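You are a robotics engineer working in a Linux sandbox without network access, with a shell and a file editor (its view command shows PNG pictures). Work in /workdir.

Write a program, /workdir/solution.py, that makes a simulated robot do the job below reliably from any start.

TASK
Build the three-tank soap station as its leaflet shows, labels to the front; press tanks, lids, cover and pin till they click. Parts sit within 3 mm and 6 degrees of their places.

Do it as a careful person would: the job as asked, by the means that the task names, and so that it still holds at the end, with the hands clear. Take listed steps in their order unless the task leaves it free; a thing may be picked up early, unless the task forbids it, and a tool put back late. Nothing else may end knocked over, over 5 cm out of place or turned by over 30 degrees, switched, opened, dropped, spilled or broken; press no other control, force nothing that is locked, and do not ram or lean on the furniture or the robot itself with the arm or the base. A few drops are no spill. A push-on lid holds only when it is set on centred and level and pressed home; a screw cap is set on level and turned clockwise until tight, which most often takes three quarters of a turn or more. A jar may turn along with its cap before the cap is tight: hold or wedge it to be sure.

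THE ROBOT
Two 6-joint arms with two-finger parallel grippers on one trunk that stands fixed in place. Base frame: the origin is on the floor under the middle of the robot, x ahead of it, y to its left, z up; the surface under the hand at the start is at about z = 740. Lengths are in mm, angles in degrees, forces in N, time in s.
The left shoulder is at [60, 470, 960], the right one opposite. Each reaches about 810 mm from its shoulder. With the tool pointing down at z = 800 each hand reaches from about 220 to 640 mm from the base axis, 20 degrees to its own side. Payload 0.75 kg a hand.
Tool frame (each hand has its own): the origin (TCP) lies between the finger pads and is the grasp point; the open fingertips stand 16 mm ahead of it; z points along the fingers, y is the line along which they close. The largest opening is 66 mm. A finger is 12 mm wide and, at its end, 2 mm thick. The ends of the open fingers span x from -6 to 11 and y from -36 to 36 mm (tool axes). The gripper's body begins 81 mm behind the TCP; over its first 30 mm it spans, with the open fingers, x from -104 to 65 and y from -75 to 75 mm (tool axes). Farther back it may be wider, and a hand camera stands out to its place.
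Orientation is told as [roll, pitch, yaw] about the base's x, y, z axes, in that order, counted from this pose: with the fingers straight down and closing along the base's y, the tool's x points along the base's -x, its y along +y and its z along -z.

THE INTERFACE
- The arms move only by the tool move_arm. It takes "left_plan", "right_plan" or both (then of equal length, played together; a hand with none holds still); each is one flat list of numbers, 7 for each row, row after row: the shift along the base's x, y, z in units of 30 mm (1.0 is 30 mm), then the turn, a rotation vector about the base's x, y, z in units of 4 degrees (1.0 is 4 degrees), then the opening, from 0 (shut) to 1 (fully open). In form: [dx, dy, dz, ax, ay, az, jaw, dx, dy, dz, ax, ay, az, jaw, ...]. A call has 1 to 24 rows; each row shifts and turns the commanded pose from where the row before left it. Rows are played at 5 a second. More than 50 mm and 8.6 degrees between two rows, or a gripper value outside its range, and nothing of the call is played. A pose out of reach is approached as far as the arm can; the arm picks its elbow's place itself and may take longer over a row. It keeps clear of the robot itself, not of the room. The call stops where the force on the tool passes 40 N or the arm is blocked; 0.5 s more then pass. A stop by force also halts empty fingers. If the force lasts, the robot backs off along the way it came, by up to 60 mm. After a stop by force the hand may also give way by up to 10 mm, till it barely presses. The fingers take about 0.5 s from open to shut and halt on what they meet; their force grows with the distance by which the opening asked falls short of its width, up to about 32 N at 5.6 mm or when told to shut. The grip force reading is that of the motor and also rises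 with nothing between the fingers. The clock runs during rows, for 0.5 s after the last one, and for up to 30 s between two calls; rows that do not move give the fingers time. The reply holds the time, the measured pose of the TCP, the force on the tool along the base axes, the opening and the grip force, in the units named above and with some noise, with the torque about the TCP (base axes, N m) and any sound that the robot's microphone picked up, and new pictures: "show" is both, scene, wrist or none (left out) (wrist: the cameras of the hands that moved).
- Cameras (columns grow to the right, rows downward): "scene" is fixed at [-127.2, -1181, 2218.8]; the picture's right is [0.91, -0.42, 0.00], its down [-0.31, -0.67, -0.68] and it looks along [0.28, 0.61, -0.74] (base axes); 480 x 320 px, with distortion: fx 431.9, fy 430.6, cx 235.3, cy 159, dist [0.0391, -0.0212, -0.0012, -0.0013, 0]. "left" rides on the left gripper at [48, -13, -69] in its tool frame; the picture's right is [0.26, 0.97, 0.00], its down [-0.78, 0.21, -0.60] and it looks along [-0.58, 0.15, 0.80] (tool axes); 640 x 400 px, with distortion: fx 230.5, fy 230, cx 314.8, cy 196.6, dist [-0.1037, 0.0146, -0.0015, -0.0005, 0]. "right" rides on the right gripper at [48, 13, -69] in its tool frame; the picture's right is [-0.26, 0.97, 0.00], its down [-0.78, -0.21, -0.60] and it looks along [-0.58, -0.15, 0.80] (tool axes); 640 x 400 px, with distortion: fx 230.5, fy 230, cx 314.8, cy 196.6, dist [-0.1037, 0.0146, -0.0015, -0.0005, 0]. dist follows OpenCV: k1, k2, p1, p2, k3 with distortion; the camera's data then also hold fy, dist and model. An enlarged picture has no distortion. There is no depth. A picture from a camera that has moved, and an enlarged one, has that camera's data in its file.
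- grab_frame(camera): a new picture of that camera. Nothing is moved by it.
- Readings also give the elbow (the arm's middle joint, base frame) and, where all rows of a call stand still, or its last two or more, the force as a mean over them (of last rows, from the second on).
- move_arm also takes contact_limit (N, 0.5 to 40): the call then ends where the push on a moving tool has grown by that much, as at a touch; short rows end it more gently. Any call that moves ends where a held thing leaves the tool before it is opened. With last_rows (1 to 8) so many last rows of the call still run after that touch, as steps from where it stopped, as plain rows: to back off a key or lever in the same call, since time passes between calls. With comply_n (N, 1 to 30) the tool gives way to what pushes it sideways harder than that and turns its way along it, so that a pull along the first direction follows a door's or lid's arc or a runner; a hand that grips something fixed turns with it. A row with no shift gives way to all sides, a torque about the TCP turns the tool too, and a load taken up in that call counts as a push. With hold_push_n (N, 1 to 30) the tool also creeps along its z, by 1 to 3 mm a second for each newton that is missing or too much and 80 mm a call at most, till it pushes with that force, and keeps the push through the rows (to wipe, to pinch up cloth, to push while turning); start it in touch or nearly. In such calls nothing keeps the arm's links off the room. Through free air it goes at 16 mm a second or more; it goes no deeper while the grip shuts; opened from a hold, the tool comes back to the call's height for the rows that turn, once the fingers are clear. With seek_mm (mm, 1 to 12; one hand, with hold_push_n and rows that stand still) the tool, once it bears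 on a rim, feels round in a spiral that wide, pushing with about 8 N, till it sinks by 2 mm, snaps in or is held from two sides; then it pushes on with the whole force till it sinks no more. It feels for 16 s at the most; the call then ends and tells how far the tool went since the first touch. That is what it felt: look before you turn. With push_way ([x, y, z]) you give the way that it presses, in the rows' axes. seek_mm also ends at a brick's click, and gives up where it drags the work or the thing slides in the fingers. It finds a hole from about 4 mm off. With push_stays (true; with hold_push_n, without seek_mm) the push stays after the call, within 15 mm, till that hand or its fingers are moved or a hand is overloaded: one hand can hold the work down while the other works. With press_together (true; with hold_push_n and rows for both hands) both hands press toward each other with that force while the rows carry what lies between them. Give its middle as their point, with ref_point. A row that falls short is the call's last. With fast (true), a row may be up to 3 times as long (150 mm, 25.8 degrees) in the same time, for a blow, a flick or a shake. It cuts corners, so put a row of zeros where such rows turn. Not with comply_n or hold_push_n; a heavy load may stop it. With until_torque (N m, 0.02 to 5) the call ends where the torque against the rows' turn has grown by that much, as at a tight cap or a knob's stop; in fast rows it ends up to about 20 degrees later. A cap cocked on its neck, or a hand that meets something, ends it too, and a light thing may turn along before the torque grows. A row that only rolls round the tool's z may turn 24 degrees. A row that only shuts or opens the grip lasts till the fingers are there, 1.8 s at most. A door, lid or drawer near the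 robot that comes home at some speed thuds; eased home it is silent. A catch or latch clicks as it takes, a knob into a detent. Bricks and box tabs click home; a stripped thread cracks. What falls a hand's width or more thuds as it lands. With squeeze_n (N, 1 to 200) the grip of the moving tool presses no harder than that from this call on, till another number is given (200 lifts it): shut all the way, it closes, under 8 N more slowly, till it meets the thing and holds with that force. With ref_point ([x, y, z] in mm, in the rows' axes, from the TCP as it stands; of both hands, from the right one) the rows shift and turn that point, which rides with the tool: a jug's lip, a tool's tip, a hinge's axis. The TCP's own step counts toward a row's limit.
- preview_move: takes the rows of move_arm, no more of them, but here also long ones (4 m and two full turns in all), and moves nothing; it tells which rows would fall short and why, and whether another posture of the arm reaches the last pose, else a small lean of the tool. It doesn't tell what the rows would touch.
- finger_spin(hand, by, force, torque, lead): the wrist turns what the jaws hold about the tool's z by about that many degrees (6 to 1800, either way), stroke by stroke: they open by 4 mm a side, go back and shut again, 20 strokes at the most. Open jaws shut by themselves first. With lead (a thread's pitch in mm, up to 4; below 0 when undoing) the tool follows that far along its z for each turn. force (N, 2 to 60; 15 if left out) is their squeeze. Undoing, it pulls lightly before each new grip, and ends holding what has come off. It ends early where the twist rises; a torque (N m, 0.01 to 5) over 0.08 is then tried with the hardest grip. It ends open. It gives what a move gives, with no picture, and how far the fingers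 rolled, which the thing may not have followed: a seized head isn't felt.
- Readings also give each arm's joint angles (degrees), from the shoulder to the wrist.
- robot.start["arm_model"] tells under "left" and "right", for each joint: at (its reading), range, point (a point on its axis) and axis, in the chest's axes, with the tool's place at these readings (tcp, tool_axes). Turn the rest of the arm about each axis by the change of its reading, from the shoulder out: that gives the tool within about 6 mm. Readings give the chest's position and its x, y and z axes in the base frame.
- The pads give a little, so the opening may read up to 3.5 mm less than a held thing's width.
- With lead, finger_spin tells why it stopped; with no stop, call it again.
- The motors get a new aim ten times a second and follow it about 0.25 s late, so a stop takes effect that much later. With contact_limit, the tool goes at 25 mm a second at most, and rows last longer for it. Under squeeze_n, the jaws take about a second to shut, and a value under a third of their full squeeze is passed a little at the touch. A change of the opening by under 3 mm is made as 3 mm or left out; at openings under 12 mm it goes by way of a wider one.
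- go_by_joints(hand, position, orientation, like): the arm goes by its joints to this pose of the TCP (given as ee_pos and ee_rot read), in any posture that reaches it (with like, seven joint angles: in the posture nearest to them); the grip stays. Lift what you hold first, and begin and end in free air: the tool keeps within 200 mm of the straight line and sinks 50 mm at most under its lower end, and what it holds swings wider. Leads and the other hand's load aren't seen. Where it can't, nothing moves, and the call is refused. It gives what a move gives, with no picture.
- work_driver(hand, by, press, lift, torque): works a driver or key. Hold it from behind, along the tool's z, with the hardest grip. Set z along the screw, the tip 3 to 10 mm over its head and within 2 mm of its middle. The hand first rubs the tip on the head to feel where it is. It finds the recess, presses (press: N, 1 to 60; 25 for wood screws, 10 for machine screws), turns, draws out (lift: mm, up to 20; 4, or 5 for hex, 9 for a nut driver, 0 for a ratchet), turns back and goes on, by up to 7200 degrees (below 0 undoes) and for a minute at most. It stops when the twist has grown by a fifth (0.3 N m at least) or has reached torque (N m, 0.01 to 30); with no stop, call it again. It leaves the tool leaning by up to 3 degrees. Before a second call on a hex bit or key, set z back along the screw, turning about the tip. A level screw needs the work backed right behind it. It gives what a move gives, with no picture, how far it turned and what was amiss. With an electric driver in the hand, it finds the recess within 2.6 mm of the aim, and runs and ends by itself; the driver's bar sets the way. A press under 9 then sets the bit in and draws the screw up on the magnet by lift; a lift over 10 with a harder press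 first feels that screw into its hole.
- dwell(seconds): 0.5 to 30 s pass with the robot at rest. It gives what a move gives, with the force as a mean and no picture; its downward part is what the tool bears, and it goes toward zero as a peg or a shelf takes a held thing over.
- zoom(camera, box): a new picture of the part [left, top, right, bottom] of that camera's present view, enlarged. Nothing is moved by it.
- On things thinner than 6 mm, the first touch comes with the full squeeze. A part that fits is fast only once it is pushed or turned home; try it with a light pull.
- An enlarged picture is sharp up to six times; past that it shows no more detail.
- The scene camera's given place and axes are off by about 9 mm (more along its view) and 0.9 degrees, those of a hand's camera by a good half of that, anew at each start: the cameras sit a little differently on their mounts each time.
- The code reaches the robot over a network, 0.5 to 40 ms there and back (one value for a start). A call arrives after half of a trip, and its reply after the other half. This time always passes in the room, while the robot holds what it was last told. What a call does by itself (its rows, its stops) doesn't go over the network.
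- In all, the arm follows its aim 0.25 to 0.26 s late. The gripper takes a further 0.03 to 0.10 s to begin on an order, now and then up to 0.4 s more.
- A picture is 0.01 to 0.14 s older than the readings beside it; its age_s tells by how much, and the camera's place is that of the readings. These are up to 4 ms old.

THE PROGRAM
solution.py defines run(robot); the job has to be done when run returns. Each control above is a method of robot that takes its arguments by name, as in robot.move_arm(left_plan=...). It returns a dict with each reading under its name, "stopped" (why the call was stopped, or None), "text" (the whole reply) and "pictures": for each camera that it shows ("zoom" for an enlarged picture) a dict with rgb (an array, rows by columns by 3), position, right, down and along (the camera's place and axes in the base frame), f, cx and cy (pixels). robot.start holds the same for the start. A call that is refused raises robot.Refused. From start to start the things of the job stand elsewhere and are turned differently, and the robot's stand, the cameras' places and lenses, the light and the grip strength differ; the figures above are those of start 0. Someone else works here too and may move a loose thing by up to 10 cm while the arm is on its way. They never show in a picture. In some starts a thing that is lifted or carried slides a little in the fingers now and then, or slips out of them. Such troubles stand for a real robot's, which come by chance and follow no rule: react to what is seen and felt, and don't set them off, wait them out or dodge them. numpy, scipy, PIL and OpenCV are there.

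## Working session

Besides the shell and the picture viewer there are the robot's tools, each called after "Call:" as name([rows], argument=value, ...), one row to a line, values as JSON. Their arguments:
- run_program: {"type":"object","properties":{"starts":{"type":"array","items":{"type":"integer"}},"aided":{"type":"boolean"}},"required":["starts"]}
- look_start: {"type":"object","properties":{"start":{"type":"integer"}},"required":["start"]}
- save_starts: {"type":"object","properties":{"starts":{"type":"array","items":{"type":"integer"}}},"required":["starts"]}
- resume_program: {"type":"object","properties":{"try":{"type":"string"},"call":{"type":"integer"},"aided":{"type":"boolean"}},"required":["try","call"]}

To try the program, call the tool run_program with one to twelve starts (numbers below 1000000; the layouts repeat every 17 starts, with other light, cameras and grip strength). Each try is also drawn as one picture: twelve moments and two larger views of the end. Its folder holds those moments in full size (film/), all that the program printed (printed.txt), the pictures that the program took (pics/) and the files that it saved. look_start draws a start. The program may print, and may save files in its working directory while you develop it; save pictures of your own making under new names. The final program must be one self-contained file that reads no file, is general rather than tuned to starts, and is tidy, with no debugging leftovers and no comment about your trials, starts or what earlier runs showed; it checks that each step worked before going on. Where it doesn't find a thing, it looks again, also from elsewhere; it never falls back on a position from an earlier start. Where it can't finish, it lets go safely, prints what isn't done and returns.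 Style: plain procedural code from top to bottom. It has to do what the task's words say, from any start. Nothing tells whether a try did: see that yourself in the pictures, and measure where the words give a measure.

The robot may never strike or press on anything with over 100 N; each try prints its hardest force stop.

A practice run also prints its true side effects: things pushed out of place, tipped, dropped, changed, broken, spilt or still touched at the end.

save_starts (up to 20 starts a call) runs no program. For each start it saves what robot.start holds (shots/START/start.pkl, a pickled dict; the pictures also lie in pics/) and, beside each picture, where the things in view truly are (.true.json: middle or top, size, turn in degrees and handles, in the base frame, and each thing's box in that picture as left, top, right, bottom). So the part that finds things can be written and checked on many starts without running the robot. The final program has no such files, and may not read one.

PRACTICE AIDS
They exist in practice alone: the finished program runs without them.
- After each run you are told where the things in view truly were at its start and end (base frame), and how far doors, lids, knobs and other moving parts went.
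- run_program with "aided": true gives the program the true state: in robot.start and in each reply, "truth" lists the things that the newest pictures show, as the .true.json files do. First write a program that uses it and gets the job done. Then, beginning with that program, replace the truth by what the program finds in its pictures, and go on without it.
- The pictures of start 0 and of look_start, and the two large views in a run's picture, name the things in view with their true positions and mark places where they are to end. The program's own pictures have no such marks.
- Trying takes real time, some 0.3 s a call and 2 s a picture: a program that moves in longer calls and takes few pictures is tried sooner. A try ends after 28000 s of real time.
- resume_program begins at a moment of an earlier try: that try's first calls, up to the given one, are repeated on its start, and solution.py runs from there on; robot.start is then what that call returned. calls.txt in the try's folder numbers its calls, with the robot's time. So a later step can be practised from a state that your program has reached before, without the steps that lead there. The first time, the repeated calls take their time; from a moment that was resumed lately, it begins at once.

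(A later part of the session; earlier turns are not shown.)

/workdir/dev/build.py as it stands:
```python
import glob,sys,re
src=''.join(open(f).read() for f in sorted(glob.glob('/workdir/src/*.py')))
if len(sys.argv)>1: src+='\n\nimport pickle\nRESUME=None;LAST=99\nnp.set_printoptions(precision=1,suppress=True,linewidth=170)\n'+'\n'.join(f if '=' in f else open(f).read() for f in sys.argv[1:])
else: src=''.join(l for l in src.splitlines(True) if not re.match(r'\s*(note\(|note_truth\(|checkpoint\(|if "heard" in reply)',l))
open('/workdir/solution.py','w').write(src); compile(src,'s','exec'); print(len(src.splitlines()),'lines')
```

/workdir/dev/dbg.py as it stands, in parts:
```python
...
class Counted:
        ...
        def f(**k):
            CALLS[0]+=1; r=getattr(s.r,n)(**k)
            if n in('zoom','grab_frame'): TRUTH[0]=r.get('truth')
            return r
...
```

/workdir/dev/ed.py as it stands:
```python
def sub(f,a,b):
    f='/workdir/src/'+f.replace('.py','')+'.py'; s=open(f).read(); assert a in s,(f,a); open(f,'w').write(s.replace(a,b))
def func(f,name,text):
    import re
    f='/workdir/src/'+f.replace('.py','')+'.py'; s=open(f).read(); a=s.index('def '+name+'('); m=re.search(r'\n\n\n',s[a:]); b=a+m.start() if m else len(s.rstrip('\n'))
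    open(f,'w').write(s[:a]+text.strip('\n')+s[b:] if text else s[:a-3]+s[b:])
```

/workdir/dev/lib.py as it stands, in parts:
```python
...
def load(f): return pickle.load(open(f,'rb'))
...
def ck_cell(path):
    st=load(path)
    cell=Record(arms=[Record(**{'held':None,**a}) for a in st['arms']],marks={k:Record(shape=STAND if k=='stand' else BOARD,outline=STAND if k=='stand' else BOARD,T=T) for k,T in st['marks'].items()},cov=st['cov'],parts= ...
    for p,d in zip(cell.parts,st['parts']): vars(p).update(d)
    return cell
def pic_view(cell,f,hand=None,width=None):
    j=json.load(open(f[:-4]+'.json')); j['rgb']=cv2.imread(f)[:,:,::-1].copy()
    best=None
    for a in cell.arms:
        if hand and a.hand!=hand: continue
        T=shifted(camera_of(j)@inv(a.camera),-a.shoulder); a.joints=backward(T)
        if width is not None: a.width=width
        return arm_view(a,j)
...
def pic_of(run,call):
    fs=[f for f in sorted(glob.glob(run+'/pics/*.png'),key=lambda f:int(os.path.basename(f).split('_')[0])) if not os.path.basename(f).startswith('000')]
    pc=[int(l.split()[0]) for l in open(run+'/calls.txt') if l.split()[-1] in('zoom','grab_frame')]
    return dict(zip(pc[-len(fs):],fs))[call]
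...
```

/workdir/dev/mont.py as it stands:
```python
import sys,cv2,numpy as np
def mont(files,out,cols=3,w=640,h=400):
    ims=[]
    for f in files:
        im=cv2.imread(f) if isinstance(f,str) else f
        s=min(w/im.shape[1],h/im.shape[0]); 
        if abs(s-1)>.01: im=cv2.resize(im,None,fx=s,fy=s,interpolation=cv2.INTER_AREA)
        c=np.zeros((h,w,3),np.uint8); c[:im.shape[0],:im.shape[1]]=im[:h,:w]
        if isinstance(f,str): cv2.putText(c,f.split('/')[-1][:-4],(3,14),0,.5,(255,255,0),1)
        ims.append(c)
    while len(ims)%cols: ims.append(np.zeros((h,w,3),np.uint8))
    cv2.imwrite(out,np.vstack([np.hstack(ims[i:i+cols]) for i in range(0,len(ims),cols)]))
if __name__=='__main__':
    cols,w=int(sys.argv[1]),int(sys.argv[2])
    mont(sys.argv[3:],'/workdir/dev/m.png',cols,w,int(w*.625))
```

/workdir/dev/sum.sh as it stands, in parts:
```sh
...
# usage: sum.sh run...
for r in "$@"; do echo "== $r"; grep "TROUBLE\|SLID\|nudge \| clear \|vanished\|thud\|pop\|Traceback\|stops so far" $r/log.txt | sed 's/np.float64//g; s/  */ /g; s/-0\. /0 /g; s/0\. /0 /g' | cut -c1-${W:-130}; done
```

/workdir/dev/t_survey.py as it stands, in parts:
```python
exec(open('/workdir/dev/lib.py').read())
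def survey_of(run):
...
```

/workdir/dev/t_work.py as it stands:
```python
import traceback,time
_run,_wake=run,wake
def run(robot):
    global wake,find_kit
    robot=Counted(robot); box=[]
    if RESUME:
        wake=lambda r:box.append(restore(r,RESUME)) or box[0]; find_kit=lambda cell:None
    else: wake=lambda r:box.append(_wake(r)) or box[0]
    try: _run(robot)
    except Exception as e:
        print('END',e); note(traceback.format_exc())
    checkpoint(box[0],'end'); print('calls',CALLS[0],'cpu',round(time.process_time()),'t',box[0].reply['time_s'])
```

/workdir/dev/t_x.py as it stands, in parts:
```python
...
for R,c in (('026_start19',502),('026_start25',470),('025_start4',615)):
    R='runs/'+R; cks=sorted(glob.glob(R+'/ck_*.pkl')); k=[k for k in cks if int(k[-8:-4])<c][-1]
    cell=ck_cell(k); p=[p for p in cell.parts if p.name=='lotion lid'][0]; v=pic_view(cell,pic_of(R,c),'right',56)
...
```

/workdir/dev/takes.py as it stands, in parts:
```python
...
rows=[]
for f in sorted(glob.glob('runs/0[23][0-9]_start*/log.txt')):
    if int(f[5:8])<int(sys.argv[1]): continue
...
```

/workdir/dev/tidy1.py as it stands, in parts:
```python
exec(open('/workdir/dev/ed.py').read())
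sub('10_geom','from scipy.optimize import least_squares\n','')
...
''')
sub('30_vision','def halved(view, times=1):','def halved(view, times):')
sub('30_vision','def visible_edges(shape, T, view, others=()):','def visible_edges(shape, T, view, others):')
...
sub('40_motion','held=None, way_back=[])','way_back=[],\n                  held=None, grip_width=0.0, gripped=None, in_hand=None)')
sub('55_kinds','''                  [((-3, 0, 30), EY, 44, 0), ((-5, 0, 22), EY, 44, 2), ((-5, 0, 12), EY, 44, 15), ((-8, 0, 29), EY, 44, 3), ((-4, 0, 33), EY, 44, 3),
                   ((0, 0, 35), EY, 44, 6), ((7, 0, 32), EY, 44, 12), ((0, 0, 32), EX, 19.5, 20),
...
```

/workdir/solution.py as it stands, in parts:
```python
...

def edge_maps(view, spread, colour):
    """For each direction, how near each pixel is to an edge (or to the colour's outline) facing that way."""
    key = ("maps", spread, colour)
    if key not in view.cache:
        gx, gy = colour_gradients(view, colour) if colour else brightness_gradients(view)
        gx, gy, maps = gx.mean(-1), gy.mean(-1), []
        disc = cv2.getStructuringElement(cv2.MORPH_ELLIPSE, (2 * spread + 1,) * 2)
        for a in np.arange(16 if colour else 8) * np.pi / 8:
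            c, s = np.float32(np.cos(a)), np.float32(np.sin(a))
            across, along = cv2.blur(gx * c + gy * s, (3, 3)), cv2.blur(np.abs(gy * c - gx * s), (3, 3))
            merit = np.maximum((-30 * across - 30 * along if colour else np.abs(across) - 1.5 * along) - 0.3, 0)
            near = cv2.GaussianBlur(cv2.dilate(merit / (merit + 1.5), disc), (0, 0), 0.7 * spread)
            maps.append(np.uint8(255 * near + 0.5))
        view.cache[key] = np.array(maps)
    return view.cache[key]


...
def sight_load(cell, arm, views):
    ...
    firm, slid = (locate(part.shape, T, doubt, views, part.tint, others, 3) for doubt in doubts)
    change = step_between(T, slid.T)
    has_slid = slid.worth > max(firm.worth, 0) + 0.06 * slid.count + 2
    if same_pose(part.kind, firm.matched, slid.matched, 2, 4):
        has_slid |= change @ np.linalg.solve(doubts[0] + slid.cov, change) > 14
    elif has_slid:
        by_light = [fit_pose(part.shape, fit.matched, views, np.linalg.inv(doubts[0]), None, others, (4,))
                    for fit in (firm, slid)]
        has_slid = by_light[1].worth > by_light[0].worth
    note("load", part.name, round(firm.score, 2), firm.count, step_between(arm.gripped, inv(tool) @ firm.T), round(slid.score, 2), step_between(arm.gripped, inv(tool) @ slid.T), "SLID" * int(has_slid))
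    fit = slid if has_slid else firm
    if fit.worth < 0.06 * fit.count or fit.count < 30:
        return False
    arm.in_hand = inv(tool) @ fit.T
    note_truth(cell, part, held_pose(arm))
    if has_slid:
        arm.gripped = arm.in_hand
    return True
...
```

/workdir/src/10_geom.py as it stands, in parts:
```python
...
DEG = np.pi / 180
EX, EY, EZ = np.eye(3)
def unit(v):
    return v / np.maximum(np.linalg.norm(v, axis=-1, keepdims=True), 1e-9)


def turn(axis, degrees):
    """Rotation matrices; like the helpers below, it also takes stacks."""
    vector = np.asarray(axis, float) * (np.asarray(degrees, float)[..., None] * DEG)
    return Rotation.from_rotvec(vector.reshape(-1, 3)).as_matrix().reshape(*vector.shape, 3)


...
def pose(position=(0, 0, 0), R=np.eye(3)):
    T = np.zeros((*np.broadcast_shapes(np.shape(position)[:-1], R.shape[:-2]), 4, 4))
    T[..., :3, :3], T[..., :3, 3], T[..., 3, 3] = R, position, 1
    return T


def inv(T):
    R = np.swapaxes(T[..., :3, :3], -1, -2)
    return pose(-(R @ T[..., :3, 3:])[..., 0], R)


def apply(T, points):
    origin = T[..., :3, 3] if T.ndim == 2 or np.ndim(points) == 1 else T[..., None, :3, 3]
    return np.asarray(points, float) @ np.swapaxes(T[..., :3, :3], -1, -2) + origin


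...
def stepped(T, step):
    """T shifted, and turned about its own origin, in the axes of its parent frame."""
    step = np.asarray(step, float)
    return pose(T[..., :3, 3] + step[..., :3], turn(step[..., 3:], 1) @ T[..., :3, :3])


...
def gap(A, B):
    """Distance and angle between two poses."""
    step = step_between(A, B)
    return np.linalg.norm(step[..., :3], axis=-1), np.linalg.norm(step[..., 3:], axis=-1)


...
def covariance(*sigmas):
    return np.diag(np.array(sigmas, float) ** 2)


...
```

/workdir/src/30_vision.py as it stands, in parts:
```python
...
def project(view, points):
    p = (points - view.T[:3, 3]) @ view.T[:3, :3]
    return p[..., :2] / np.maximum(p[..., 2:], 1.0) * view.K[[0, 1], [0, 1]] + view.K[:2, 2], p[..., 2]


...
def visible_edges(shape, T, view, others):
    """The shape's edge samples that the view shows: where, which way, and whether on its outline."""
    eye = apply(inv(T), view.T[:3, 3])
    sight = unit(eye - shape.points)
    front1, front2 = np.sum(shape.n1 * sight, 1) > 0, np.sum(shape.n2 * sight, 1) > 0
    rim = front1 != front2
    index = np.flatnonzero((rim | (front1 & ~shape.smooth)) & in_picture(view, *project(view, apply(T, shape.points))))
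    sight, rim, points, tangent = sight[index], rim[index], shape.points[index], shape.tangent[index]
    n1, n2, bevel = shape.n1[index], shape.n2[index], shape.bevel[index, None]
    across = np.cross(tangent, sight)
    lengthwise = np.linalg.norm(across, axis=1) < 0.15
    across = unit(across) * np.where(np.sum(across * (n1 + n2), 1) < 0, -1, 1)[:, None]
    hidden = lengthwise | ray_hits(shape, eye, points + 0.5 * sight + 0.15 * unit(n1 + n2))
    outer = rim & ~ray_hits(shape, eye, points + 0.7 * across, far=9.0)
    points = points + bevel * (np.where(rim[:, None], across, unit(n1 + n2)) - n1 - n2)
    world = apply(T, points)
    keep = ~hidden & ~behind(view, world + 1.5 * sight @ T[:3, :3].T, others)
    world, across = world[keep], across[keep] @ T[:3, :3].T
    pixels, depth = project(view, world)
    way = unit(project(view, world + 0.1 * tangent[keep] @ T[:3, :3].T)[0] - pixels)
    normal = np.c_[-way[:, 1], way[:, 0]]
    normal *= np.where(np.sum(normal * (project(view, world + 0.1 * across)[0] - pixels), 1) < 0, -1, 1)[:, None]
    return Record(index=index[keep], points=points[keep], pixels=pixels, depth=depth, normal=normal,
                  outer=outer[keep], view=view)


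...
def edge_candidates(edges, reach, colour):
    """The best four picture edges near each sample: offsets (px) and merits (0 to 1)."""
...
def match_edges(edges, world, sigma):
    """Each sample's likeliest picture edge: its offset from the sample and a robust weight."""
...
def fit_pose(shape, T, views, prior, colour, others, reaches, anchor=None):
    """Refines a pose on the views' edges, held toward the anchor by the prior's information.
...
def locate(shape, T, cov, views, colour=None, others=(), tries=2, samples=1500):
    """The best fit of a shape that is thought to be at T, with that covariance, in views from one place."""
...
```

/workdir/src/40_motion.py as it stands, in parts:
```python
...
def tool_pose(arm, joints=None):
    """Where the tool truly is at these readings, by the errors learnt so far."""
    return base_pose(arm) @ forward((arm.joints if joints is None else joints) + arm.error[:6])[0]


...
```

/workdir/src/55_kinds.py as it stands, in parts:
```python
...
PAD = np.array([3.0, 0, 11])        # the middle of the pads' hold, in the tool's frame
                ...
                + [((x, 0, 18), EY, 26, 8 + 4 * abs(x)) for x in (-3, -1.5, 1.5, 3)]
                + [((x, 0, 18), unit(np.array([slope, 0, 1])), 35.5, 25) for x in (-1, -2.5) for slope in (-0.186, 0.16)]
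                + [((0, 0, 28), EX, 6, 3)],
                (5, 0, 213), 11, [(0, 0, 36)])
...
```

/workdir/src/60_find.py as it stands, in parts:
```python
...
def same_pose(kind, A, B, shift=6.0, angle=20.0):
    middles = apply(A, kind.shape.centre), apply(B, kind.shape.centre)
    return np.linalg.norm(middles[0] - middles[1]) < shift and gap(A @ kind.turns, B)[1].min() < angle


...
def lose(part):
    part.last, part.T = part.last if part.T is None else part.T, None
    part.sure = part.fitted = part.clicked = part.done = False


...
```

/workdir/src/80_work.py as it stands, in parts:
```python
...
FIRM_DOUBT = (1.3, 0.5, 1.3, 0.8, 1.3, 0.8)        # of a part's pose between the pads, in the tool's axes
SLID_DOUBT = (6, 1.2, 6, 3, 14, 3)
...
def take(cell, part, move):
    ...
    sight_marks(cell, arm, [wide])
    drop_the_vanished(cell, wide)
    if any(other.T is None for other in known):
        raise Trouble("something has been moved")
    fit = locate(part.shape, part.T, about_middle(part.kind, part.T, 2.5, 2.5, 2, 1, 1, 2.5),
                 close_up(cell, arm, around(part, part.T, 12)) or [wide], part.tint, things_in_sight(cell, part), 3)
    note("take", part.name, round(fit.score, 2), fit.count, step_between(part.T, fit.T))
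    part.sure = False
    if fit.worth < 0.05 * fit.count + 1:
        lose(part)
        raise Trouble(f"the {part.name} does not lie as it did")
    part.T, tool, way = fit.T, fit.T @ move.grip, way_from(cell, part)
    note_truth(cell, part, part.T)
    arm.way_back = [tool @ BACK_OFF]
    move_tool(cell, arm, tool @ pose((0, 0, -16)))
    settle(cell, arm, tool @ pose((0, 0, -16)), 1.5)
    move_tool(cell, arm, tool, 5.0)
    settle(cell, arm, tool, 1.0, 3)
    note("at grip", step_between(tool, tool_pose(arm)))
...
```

View /workdir/dev/m.png

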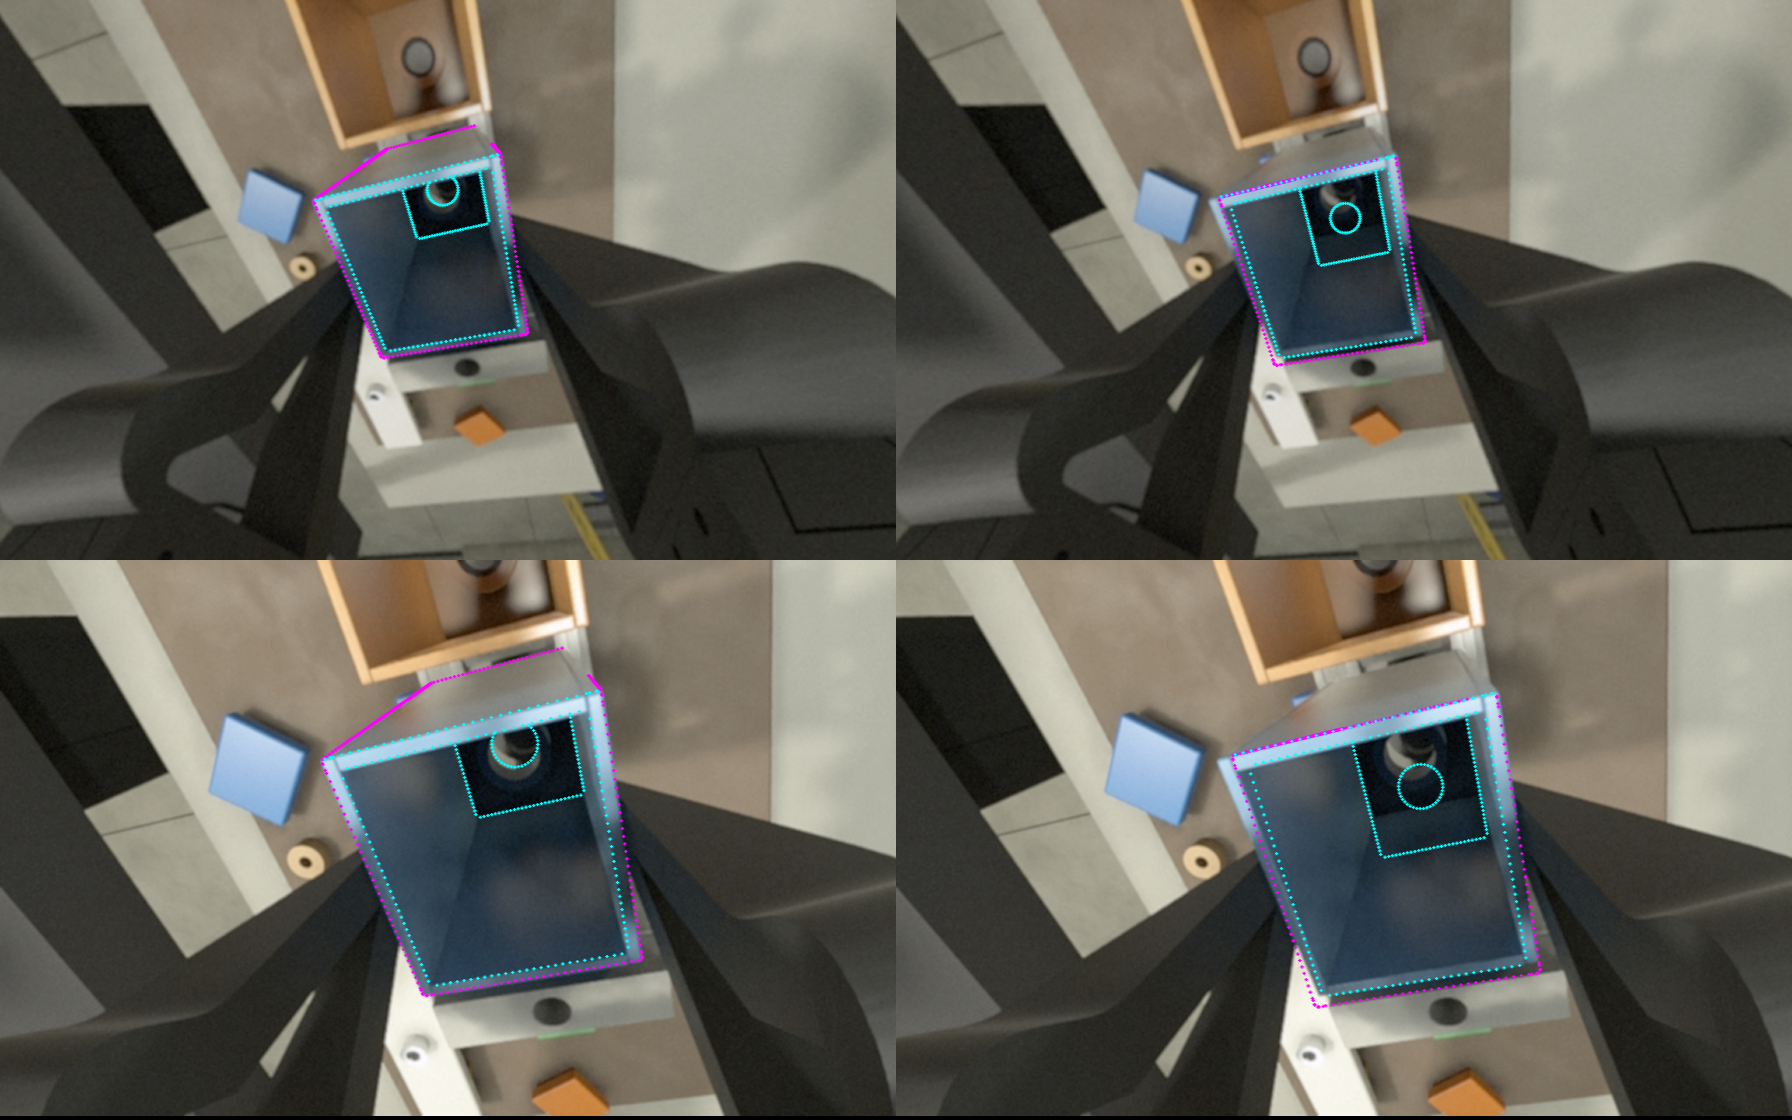

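```bash
cd /workdir; export OMP_NUM_THREADS=1 OPENBLAS_NUM_THREADS=1; python3 - <<'E'
exec(open('/workdir/dev/ed.py').read())
sub('80_work','''    if fit.worth < 0.05 * fit.count + 1:
        lose(part)
''','''    if fit.worth < (0.05 + 0.03 * max(gap(part.T, fit.T)[0] - 3, 0)) * fit.count + 1:
        lose(part)
''')
sub('55_kinds','''                + [((x, 0, 18), unit(np.array([slope, 0, 1])), 35.5, 25) for x in (-1, -2.5) for slope in (-0.186, 0.16)]
''','''                + [((x, 0, 18), turn(EY, slope) @ EZ, 35.5, 25) for x in (-1, -2.5) for slope in (-10.5, 9)]
''')
sub('30_vision','''    way = unit(project(view, world + 0.1 * tangent[keep] @ T[:3, :3].T)[0] - pixels)
    normal = np.c_[-way[:, 1], way[:, 0]]
''','''    way = (project(view, world + 0.1 * tangent[keep] @ T[:3, :3].T)[0] - pixels) / 0.1
    normal = unit(np.c_[-way[:, 1], way[:, 0]])
''')
sub('30_vision','''                  outer=outer[keep], view=view)''','''                  stretch=np.linalg.norm(way, axis=1), outer=outer[keep], view=view)''')
E
cat > dev/t_slid.py <<'E'
exec(open('/workdir/dev/lib.py').read())
import re
def note(*a): pass
def length_worth(shape,T,views,others):
    tot=0;n=0
    for view in views:
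        e=visible_edges(shape,T,view,others)
        if len(e.index)<4: continue
        e.offsets,e.merits=edge_candidates(e,5,None)
        w=match_edges(e,apply(T,e.points),1.0)[1]; tot+=e.stretch@(w-.24); n+=e.stretch.sum()
    return tot,n
def decide(part,arm,views,T,others):
    tool=tool_pose(arm,views[0].joints)
    spread=np.kron(np.eye(2),tool[:3,:3]); spread[:3,3:]=np.cross(tool[:3,:3].T,T[:3,3]-apply(tool,PAD)).T*DEG
    doubts=[spread@covariance(*d)@spread.T for d in (FIRM_DOUBT,SLID_DOUBT)]
    firm,slid=(locate(part.shape,T,d,views,part.tint,others,3) for d in doubts)
    r1=(slid.worth-max(firm.worth,0)-2)/max(slid.count,1)
    same=same_pose(part.kind,firm.matched,slid.matched,2,4)
    bl=[fit_pose(part.shape,f.matched,views,np.linalg.inv(doubts[0]),None,others,(4,)) for f in (firm,slid)]
    lw=[length_worth(part.shape,f.matched,views,others) for f in bl]
    return firm,slid,r1,same,(bl[1].worth-bl[0].worth)/max(bl[1].count,1),(lw[1][0]-lw[0][0])/max(lw[1][1],1),spread
rng=np.random.default_rng(0); out=[]
for run in sys.argv[2:]:
    L=open(run+'/log.txt').read().splitlines(); cks=sorted(glob.glob(run+'/ck_*.pkl'))
    kinds={int(l.split()[0]):l.split()[-1] for l in open(run+'/calls.txt')}
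    for a,b in zip(cks,cks[1:]):
        lo,hi=int(a[-8:-4]),int(b[-8:-4]); S=[l for l in L if l.split()[0].isdigit() and lo<int(l.split()[0])<=hi]
        k=[i for i,l in enumerate(S) if ' take ' in l]
        if not k: continue
        S=S[k[-1]:]; loads=[l for l in S if ' load ' in l]
        if not loads: continue
        cell=ck_cell(b); hand=[l for l in S if ' lag ' in l][0].split()[2]; arm=cell.arms[hand=='right']
        name=re.match(r'\d+ load (.*?) [\d.]+ \d+ \[',loads[0])[1]; part=[p for p in cell.parts if p.name==name][0]
        part.T=None; width=float([l for l in S if ' width ' in l][0].split()[2]); g=arm.gripped; good=arm.in_hand
        if any('SLID' in l for l in loads):
            if (run[-2:],name)!=('42','gel tank'): continue
            g=pose(g[:3,3]-[-13.6,-0.5,-2.5],turn(np.array([0,-7.5,1.1]),1).T@g[:3,:3]); good=stepped(g,[2.6,-.2,.2,0,1.8,.5])
        for l in loads:
            c=int(l.split()[0])
            try: views=[pic_view(cell,pic_of(run,x),hand,width) for x in ([c-1,c] if kinds[c-1]=='grab_frame' and kinds[c]=='zoom' else [c])]
            except KeyError: continue
            tool=tool_pose(arm,views[0].joints); others=[]
            for sim in (0,1):
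                T=tool@g
                if sim:
                    s=np.r_[rng.normal(size=3)*[4,0,4],0,rng.normal()*8,0]; P=pose(PAD); T=tool@stepped(P,s)@inv(P)@g
                firm,slid,r1,same,r2,r3,_=decide(part,arm,views,T,others)
                err=[max(np.linalg.norm(apply(f.T,part.shape.corners)-apply(tool@good,part.shape.corners),axis=1)) for f in (firm,slid)]
                out.append((run[-11:],c,name,sim,same,firm.score,slid.score,r1,r2,r3,*err))
    pickle.dump(out,open(sys.argv[1],'wb'))
E
(timeout 560 python3 dev/t_slid.py /tmp/s1.pkl runs/034_start42 runs/037_start50 runs/034_start38 runs/034_start39 runs/034_start40 runs/033_start33 > /tmp/g1 2>&1 & timeout 560 python3 dev/t_slid.py /tmp/s2.pkl runs/037_start47 runs/034_start41 runs/034_start43 runs/034_start44 runs/034_start45 runs/033_start35 > /tmp/g2 2>&1; wait); tail -3 /tmp/g1 /tmp/g2
cat > dev/t_slid2.py <<'E'
import pickle,numpy as np
R=pickle.load(open('/tmp/s1.pkl','rb'))+pickle.load(open('/tmp/s2.pkl','rb'))
print(len(R))
D=[r for r in R if not r[4]]
for sim in (0,1):
    X=[r for r in D if r[3]==sim]; r1,r2,r3,ef,es=np.array([r[7:] for r in X]).T
    print('sim',sim,len(X),'slid right',np.sum(es<ef-1),'slid wrong',np.sum(es>ef+1))
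    for n,m in dict(old=(r1>.06)&(r2>0),new0=(r1>.06)&(r3>0),new3=(r1>.06)&(r3>.03),new6=(r1>.06)&(r3>.06),both=(r1>.06)&(r2>0)&(r3>0),low=(r1>.03)&(r3>.04)).items():
        print('  ',n,'hits',np.sum(m&(es<ef-1)),'false',np.sum(m&(es>ef+1)))
for r in D:
    if r[3]==0 and r[7]>0: print('%s %d %s %d %d firm %.2f slid %.2f r1 %.3f r2 %.3f r3 %.3f err %.1f %.1f'%r)
E
python3 dev/t_slid2.py
```

```text
1054
sim 0 100 slid right 0 slid wrong 97
   old hits 0 false 1
   new0 hits 0 false 1
   new3 hits 0 false 1
   new6 hits 0 false 0
   both hits 0 false 1
   low hits 0 false 0
sim 1 249 slid right 128 slid wrong 110
   old hits 92 false 9
   new0 hits 91 false 8
   new3 hits 88 false 7
   new6 hits 83 false 4
   both hits 91 false 8
   low hits 92 false 8
034_start42 546 gel tank 0 0 firm 0.46 slid 0.50 r1 0.043 r2 0.045 r3 -0.056 err 0.2 17.5
034_start38 835 lotion lid 0 0 firm 0.46 slid 0.46 r1 0.001 r2 -0.024 r3 0.115 err 0.8 1.8
034_start38 1037 lock pin 0 0 firm 0.32 slid 0.35 r1 0.020 r2 0.027 r3 0.015 err 0.5 1.4
033_start33 631 gel tank 0 0 firm 0.53 slid 0.54 r1 0.014 r2 0.015 r3 -0.095 err 0.0 13.6
037_start47 634 soap tank 0 0 firm 0.58 slid 0.57 r1 0.000 r2 0.006 r3 -0.086 err 0.1 6.2
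034_start41 326 green push plate 0 0 firm 0.44 slid 0.40 r1 0.079 r2 0.098 r3 0.033 err 0.1 3.3
034_start41 485 soap tank 0 0 firm 0.62 slid 0.68 r1 0.021 r2 0.018 r3 0.019 err 1.5 1.5
034_start43 441 orange push plate 0 0 firm 0.48 slid 0.49 r1 0.001 r2 0.022 r3 0.028 err 0.3 1.7
034_start43 688 gel tank 0 0 firm 0.63 slid 0.65 r1 0.117 r2 -0.207 r3 -0.131 err 0.5 5.6
034_start44 138 drip pan 0 0 firm 0.50 slid 0.52 r1 0.001 r2 0.004 r3 0.004 err 0.5 3.5
034_start44 889 top cover 0 0 firm 0.73 slid 0.64 r1 0.054 r2 -0.082 r3 -0.095 err 0.4 5.4tail: option used in invalid context -- 3
```

```bash
cd /workdir; python3 - <<'E'
exec(open('/workdir/dev/ed.py').read())
sub('30_vision','''def edge_maps(view''','''def matched_length(shape, T, views, others):
    """How much more of the shape's edges lies on picture edges than by chance, by their length in the pictures."""
    total = 0.0
    for edges in (visible_edges(shape, T, view, others) for view in views):
        if len(edges.index) > 3:
            edges.offsets, edges.merits = edge_candidates(edges, 5, None)
            total += edges.stretch @ (match_edges(edges, apply(T, edges.points), 1.0)[1] - 0.24)
    return total


def edge_maps(view''')
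sub('80_work','''        has_slid = by_light[1].worth > by_light[0].worth
''','''        firm_length, slid_length = (matched_length(part.shape, fit.matched, views, others) for fit in by_light)
        has_slid = slid_length > firm_length
''')
E
python3 dev/build.py && python3 dev/lint.py; cp solution.py dev/solution_final_a.py; python3 dev/build.py dev/dbg.py dev/t_work.py
```

```text
2533 lines
2617 lines
```

Call:
run_program(starts=[53,54,55,56,57,58], aided=true)

```text
start 53: the program ran to its end; ended at 1405 s after 950 calls; force stops 1, the hardest at 40 N; side effects: none; picture: runs/038_start53/film.png
truly, at the start (base frame, mm): drip pan middle [559.0, 240.0, 758.0], turned -90.0 degrees; pump unit middle [345.0, 305.0, 778.0], turned -90.0 degrees; green push plate middle [433.0, 150.0, 772.0], turned -90.0 degrees; pump unit middle [395.0, 235.0, 776.0], turned 69.0 degrees; orange push plate middle [433.0, 310.0, 772.0], turned -90.0 degrees; pump unit middle [477.0, 225.0, 776.0], turned 94.0 degrees; blue push plate middle [348.0, 366.0, 768.0], turned -176.0 degrees; soap tank middle [605.0, -440.0, 773.0], turned -178.0 degrees; soap lid middle [475.0, -330.0, 758.0], turned -90.0 degrees; lotion tank middle [590.0, -240.0, 799.0], turned -90.0 degrees; lotion lid middle [527.0, -432.0, 758.0], turned -161.0 degrees; gel tank middle [590.0, -330.0, 799.0], turned -90.0 degrees; gel lid middle [324.0, -114.0, 758.0], turned 53.0 degrees; top cover middle [365.0, -330.0, 772.0], turned -90.0 degrees; lock pin middle [295.0, -302.0, 748.0], turned 33.0 degrees; tank stand middle [495.0, -50.0, 850.0], turned -90.0 degrees
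truly, at the end (base frame, mm): drip pan middle [480.0, -48.0, 768.0], turned -90.0 degrees; green push plate middle [463.0, 11.0, 818.0], turned -90.0 degrees; orange push plate middle [463.0, -49.0, 818.0], turned -90.0 degrees; blue push plate middle [463.0, -109.0, 818.0], turned -90.0 degrees; soap tank middle [500.0, 10.0, 881.0], turned -90.0 degrees; soap lid middle [500.0, 10.0, 933.0], turned -90.0 degrees; lotion tank middle [500.0, -50.0, 881.0], turned -90.0 degrees; lotion lid middle [500.0, -50.0, 933.0], turned 90.0 degrees; gel tank middle [500.0, -110.0, 881.0], turned -90.0 degrees; gel lid middle [500.0, -110.0, 933.0], turned -90.0 degrees; top cover middle [500.0, -50.0, 956.0], turned 90.0 degrees; lock pin middle [500.0, -50.0, 981.0], turned 92.0 degrees
the right arm stopped: stopped in row 2 (right hand): the force on the tool passed its limit at 40 N (the readings are from after the stop); the commanded pose is now the measured one
The soap station is built.
calls 950 cpu 181 t 1404.8

start 54: the program ran to its end; ended at 2255 s after 1368 calls; force stops 1, the hardest at 41 N; side effects: none; picture: runs/038_start54/film.png
truly, at the start (base frame, mm): drip pan middle [608.0, 290.0, 758.0], turned -90.0 degrees; pump unit middle [436.0, 357.0, 776.0], turned 126.0 degrees; green push plate middle [542.0, 159.0, 768.0], turned -79.0 degrees; pump unit middle [449.0, 295.0, 776.0], turned 178.0 degrees; orange push plate middle [483.0, 360.0, 772.0], turned -90.0 degrees; pump unit middle [456.0, 220.0, 763.0], turned -124.0 degrees; blue push plate middle [370.0, 403.0, 768.0], turned -148.0 degrees; soap tank middle [640.0, -370.0, 799.0], turned -90.0 degrees; soap lid middle [534.0, -271.0, 758.0], turned -40.0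 degrees; lotion tank middle [628.0, -168.0, 773.0], turned 76.0 degrees; lotion lid middle [519.0, -386.0, 758.0], turned 151.0 degrees; gel tank middle [640.0, -280.0, 799.0], turned -90.0 degrees; gel lid middle [490.0, -165.0, 758.0], turned 34.0 degrees; top cover middle [415.0, -280.0, 772.0], turned -90.0 degrees; lock pin middle [440.0, 115.0, 756.0], turned 52.0 degrees; tank stand middle [545.0, 0.0, 850.0], turned -90.0 degrees
truly, at the end (base frame, mm): drip pan middle [530.0, 1.0, 768.0], turned -90.0 degrees; green push plate middle [514.0, 61.0, 818.0], turned -90.0 degrees; orange push plate middle [513.0, 1.0, 818.0], turned -90.0 degrees; blue push plate middle [513.0, -59.0, 818.0], turned -90.0 degrees; soap tank middle [551.0, 61.0, 881.0], turned -91.0 degrees; soap lid middle [551.0, 61.0, 933.0], turned -90.0 degrees; lotion tank middle [550.0, 1.0, 881.0], turned -90.0 degrees; lotion lid middle [550.0, 1.0, 933.0], turned 90.0 degrees; gel tank middle [550.0, -59.0, 881.0], turned -90.0 degrees; gel lid middle [550.0, -59.0, 933.0], turned 90.0 degrees; top cover middle [550.0, 1.0, 956.0], turned -90.0 degrees; lock pin middle [551.0, 1.0, 981.0], turned 90.0 degrees
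the soap pump is not where it seemed to be
no grip takes the lotion tank to its seat
the stand is not seen where it was
the soap tank does not find its hole
the right arm stopped: stopped in row 2 (right hand): the force on the tool passed its limit at 41 N (the readings are from after the stop); the commanded pose is now the measured one
The soap station is built.
calls 1368 cpu 380 t 2254.6

start 55: the program ran to its end; ended at 1769 s after 1115 calls; force stops 1, the hardest at 44 N; side effects: none; picture: runs/038_start55/film.png
truly, at the start (base frame, mm): drip pan middle [559.0, 140.0, 758.0], turned -90.0 degrees; pump unit middle [345.0, 205.0, 778.0], turned -90.0 degrees; green push plate middle [472.0, 35.0, 760.0], turned 126.0 degrees; pump unit middle [345.0, 130.0, 778.0], turned -90.0 degrees; orange push plate middle [474.0, 168.0, 768.0], turned 82.0 degrees; pump unit middle [407.0, 138.0, 776.0], turned -59.0 degrees; blue push plate middle [401.0, 289.0, 750.0], turned 75.0 degrees; soap tank middle [590.0, -520.0, 799.0], turned -90.0 degrees; soap lid middle [475.0, -430.0, 758.0], turned -90.0 degrees; lotion tank middle [575.0, -315.0, 773.0], turned -58.0 degrees; lotion lid middle [468.0, -500.0, 758.0], turned 12.0 degrees; gel tank middle [590.0, -430.0, 799.0], turned -90.0 degrees; gel lid middle [299.0, -148.0, 755.0], turned 100.0 degrees; top cover middle [370.0, -456.0, 772.0], turned -78.0 degrees; lock pin middle [375.0, -210.0, 756.0], turned 45.0 degrees; tank stand middle [495.0, -150.0, 850.0], turned -90.0 degrees
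truly, at the end (base frame, mm): drip pan middle [480.0, -148.0, 768.0], turned -90.0 degrees; green push plate middle [464.0, -90.0, 818.0], turned -90.0 degrees; orange push plate middle [464.0, -149.0, 818.0], turned -90.0 degrees; blue push plate middle [464.0, -209.0, 818.0], turned -90.0 degrees; soap tank middle [501.0, -89.0, 881.0], turned -90.0 degrees; soap lid middle [501.0, -89.0, 933.0], turned -90.0 degrees; lotion tank middle [501.0, -149.0, 881.0], turned -90.0 degrees; lotion lid middle [501.0, -149.0, 933.0], turned -90.0 degrees; gel tank middle [501.0, -209.0, 881.0], turned -90.0 degrees; gel lid middle [501.0, -209.0, 933.0], turned 90.0 degrees; top cover middle [501.0, -149.0, 956.0], turned -90.0 degrees; lock pin middle [501.0, -149.0, 981.0], turned 92.0 degrees
the right arm stopped: stopped in row 2 (right hand): the force on the tool passed its limit at 44 N (the readings are from after the stop); the commanded pose is now the measured one
The soap station is built.
calls 1115 cpu 243 t 1769.2

start 56: the program ran to its end; ended at 1518 s after 1036 calls; force stops 0; side effects: none; picture: runs/038_start56/film.png
truly, at the start (base frame, mm): drip pan middle [559.0, 240.0, 758.0], turned -90.0 degrees; pump unit middle [396.0, 251.0, 776.0], turned -96.0 degrees; green push plate middle [469.0, 154.0, 768.0], turned -69.0 degrees; pump unit middle [345.0, 230.0, 778.0], turned -90.0 degrees; orange push plate middle [472.0, 265.0, 768.0], turned -87.0 degrees; pump unit middle [403.0, 334.0, 776.0], turned 24.0 degrees; blue push plate middle [392.0, 153.0, 768.0], turned 121.0 degrees; soap tank middle [605.0, -464.0, 773.0], turned 34.0 degrees; soap lid middle [504.0, -328.0, 758.0], turned 160.0 degrees;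 lotion tank middle [613.0, -243.0, 773.0], turned -36.0 degrees; lotion lid middle [531.0, -421.0, 758.0], turned 89.0 degrees; gel tank middle [590.0, -330.0, 799.0], turned -90.0 degrees; gel lid middle [369.0, -36.0, 758.0], turned -93.0 degrees; top cover middle [365.0, -330.0, 772.0], turned -90.0 degrees; lock pin middle [372.0, 65.0, 756.0], turned -59.0 degrees; tank stand middle [495.0, -50.0, 850.0], turned -90.0 degrees
truly, at the end (base frame, mm): drip pan middle [479.0, -49.0, 768.0], turned -90.0 degrees; green push plate middle [463.0, 10.0, 818.0], turned -90.0 degrees; orange push plate middle [463.0, -49.0, 818.0], turned -90.0 degrees; blue push plate middle [463.0, -109.0, 818.0], turned -90.0 degrees; soap tank middle [500.0, 10.0, 881.0], turned -90.0 degrees; soap lid middle [500.0, 10.0, 933.0], turned -90.0 degrees; lotion tank middle [500.0, -50.0, 881.0], turned -90.0 degrees; lotion lid middle [500.0, -50.0, 933.0], turned 90.0 degrees; gel tank middle [500.0, -110.0, 881.0], turned -90.0 degrees; gel lid middle [500.0, -110.0, 933.0], turned -90.0 degrees; top cover middle [500.0, -50.0, 956.0], turned -90.0 degrees; lock pin middle [500.0, -50.0, 981.0], turned 90.0 degrees
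The soap station is built.
calls 1036 cpu 202 t 1518.0

start 57: the program ran to its end; ended at 1885 s after 1152 calls; force stops 2, the hardest at 40 N; side effects: none; picture: runs/038_start57/film.png
truly, at the start (base frame, mm): drip pan middle [473.0, 187.0, 758.0], turned 89.0 degrees; pump unit middle [295.0, 255.0, 778.0], turned -90.0 degrees; green push plate middle [408.0, 54.0, 768.0], turned -104.0 degrees; pump unit middle [295.0, 180.0, 778.0], turned -90.0 degrees; orange push plate middle [383.0, 260.0, 772.0], turned -90.0 degrees; pump unit middle [354.0, 126.0, 776.0], turned -156.0 degrees; blue push plate middle [486.0, 372.0, 750.0], turned -22.0 degrees; soap tank middle [546.0, -520.0, 773.0], turned 67.0 degrees; soap lid middle [441.0, -398.0, 758.0], turned -118.0 degrees; lotion tank middle [540.0, -290.0, 799.0], turned -90.0 degrees; lotion lid middle [445.0, -487.0, 758.0], turned 34.0 degrees; gel tank middle [540.0, -380.0, 799.0], turned -90.0 degrees; gel lid middle [305.0, -107.0, 758.0], turned -65.0 degrees; top cover middle [315.0, -380.0, 772.0], turned -90.0 degrees; lock pin middle [425.0, -306.0, 756.0], turned -50.0 degrees; tank stand middle [445.0, -100.0, 850.0], turned -90.0 degrees
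truly, at the end (base frame, mm): drip pan middle [430.0, -98.0, 768.0], turned -90.0 degrees; green push plate middle [414.0, -39.0, 818.0], turned -90.0 degrees; orange push plate middle [414.0, -99.0, 818.0], turned -90.0 degrees; pump unit middle [451.0, -159.0, 822.0], turned 108.0 degrees; blue push plate middle [414.0, -159.0, 818.0], turned -90.0 degrees; soap tank middle [451.0, -39.0, 881.0], turned -90.0 degrees; soap lid middle [451.0, -39.0, 933.0], turned 90.0 degrees; lotion tank middle [451.0, -99.0, 881.0], turned -90.0 degrees; lotion lid middle [451.0, -99.0, 933.0], turned -90.0 degrees; gel tank middle [451.0, -159.0, 881.0], turned -90.0 degrees; gel lid middle [451.0, -159.0, 933.0], turned -90.0 degrees; top cover middle [451.0, -99.0, 956.0], turned 90.0 degrees; lock pin middle [451.0, -99.0, 981.0], turned 90.0 degrees
something has been moved
the orange push plate is not where it seemed to be
the right arm stopped: stopped in row 3 (right hand): the force on the tool passed its limit at 40 N (the readings are from after the stop); the commanded pose is now the measured one
the right arm stopped: stopped in row 2 (right hand): the force on the tool passed its limit at 40 N (the readings are from after the stop); the commanded pose is now the measured one
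The soap station is built.
calls 1152 cpu 259 t 1884.8

start 58: the program ran to its end; ended at 1621 s after 1049 calls; force stops 0; side effects: none; picture: runs/038_start58/film.png
truly, at the start (base frame, mm): drip pan middle [516.0, 358.0, 758.0], turned -83.0 degrees; pump unit middle [384.0, 296.0, 776.0], turned -19.0 degrees; green push plate middle [461.0, 121.0, 769.0], turned 24.0 degrees; pump unit middle [384.0, 244.0, 776.0], turned -117.0 degrees; orange push plate middle [433.0, 310.0, 772.0], turned -90.0 degrees; pump unit middle [512.0, 185.0, 776.0], turned 21.0 degrees; blue push plate middle [627.0, 215.0, 768.0], turned -64.0 degrees; soap tank middle [590.0, -420.0, 799.0], turned -90.0 degrees; soap lid middle [524.0, -344.0, 758.0], turned 173.0 degrees; lotion tank middle [577.0, -246.0, 773.0], turned 20.0 degrees; lotion lid middle [449.0, -332.0, 758.0], turned -70.0 degrees; gel tank middle [590.0, -330.0, 799.0], turned -90.0 degrees; gel lid middle [385.0, -102.0, 758.0], turned 168.0 degrees; top cover middle [365.0, -330.0, 772.0], turned -90.0 degrees; lock pin middle [413.0, -219.0, 756.0], turned 89.0 degrees; tank stand middle [495.0, -50.0, 850.0], turned -90.0 degrees
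truly, at the end (base frame, mm): drip pan middle [479.0, -49.0, 768.0], turned -90.0 degrees; pump unit middle [500.0, 10.0, 822.0], turned 62.0 degrees; green push plate middle [463.0, 10.0, 818.0], turned -90.0 degrees; orange push plate middle [463.0, -50.0, 818.0], turned -90.0 degrees; blue push plate middle [463.0, -110.0, 818.0], turned -90.0 degrees; soap tank middle [500.0, 10.0, 881.0], turned -90.0 degrees; soap lid middle [500.0, 10.0, 933.0], turned -90.0 degrees; lotion tank middle [500.0, -50.0, 881.0], turned -90.0 degrees; lotion lid middle [500.0, -50.0, 933.0], turned 90.0 degrees; gel tank middle [500.0, -110.0, 881.0], turned -90.0 degrees; gel lid middle [500.0, -110.0, 933.0], turned -90.0 degrees; top cover middle [500.0, -50.0, 956.0], turned 90.0 degrees; lock pin middle [500.0, -50.0, 981.0], turned 90.0 degrees
The soap station is built.
calls 1049 cpu 218 t 1620.7
```

```bash
cd /workdir; grep -n "TROUBLE\|CHECKPOINT\| plan \|nudge\|clear" runs/038_start54/log.txt | sed 's/np.float64//g' | cut -d: -f2- | cut -c1-130 | sed -n 1,70p | awk '$1>480 && $1<1130'; 
```

```text
482 CHECKPOINT lotion tank
501 TROUBLE no grip takes the lotion tank to its seat
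501 CHECKPOINT soap tank
507 plan soap tank [('right', (2.3), 125, 0)]
600 TROUBLE the soap tank does not find its hole
612 CHECKPOINT soap tank
626 plan soap tank [('right', (46.0), 110, 0), ('left', (2.3), 140, 0)]
656 plan soap tank [('left', (2.3), 140, 0)]
696 CHECKPOINT gel tank
705 plan gel tank [('right', (2.3), 140, 0)]
744 CHECKPOINT lotion tank
758 nudge lotion tank right [ 42.4 -24.5   0. ] 36.27
769 nudged [-0.1 -0.9  0.2 -0.   0.  -0.3] [-9.7 -2.7  3. ]
771 CHECKPOINT lotion tank
802 plan lotion tank [('right', (52.0), 140, 90), ('left', (52.0), 110, 0), ('left', (2.3), 140, 0)]
851 plan lotion tank [('left', (52.0), 110, 0), ('left', (2.3), 140, 0)]
878 plan lotion tank [('left', (2.3), 140, 0)]
920 CHECKPOINT lotion lid
929 plan lotion lid [('right', (52.0), 130, 0)]
993 CHECKPOINT soap lid
1001 plan soap lid [('right', (46.0), 150, 0), ('left', (46.0), 140, 0)]
1028 plan soap lid [('left', (46.0), 140, 0)]
1096 CHECKPOINT gel lid
1105 plan gel lid [('right', (52.0), 160, 0), ('right', (46.0), 140, 0)]
```

```bash
cd /workdir && python3 dev/build.py && python3 dev/lint.py; wc -l solution.py; cmp solution.py dev/solution_final_a.py && echo same; ls runs | tail -20
```

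```text
2533 lines
2533 solution.py
same
034_start41
034_start42
034_start43
034_start44
034_start45
035_start46
035_start47
036_start48
036_start49
036_start50
036_start51
036_start52
037_start47
037_start50
038_start53
038_start54
038_start55
038_start56
038_start57
038_start58
```

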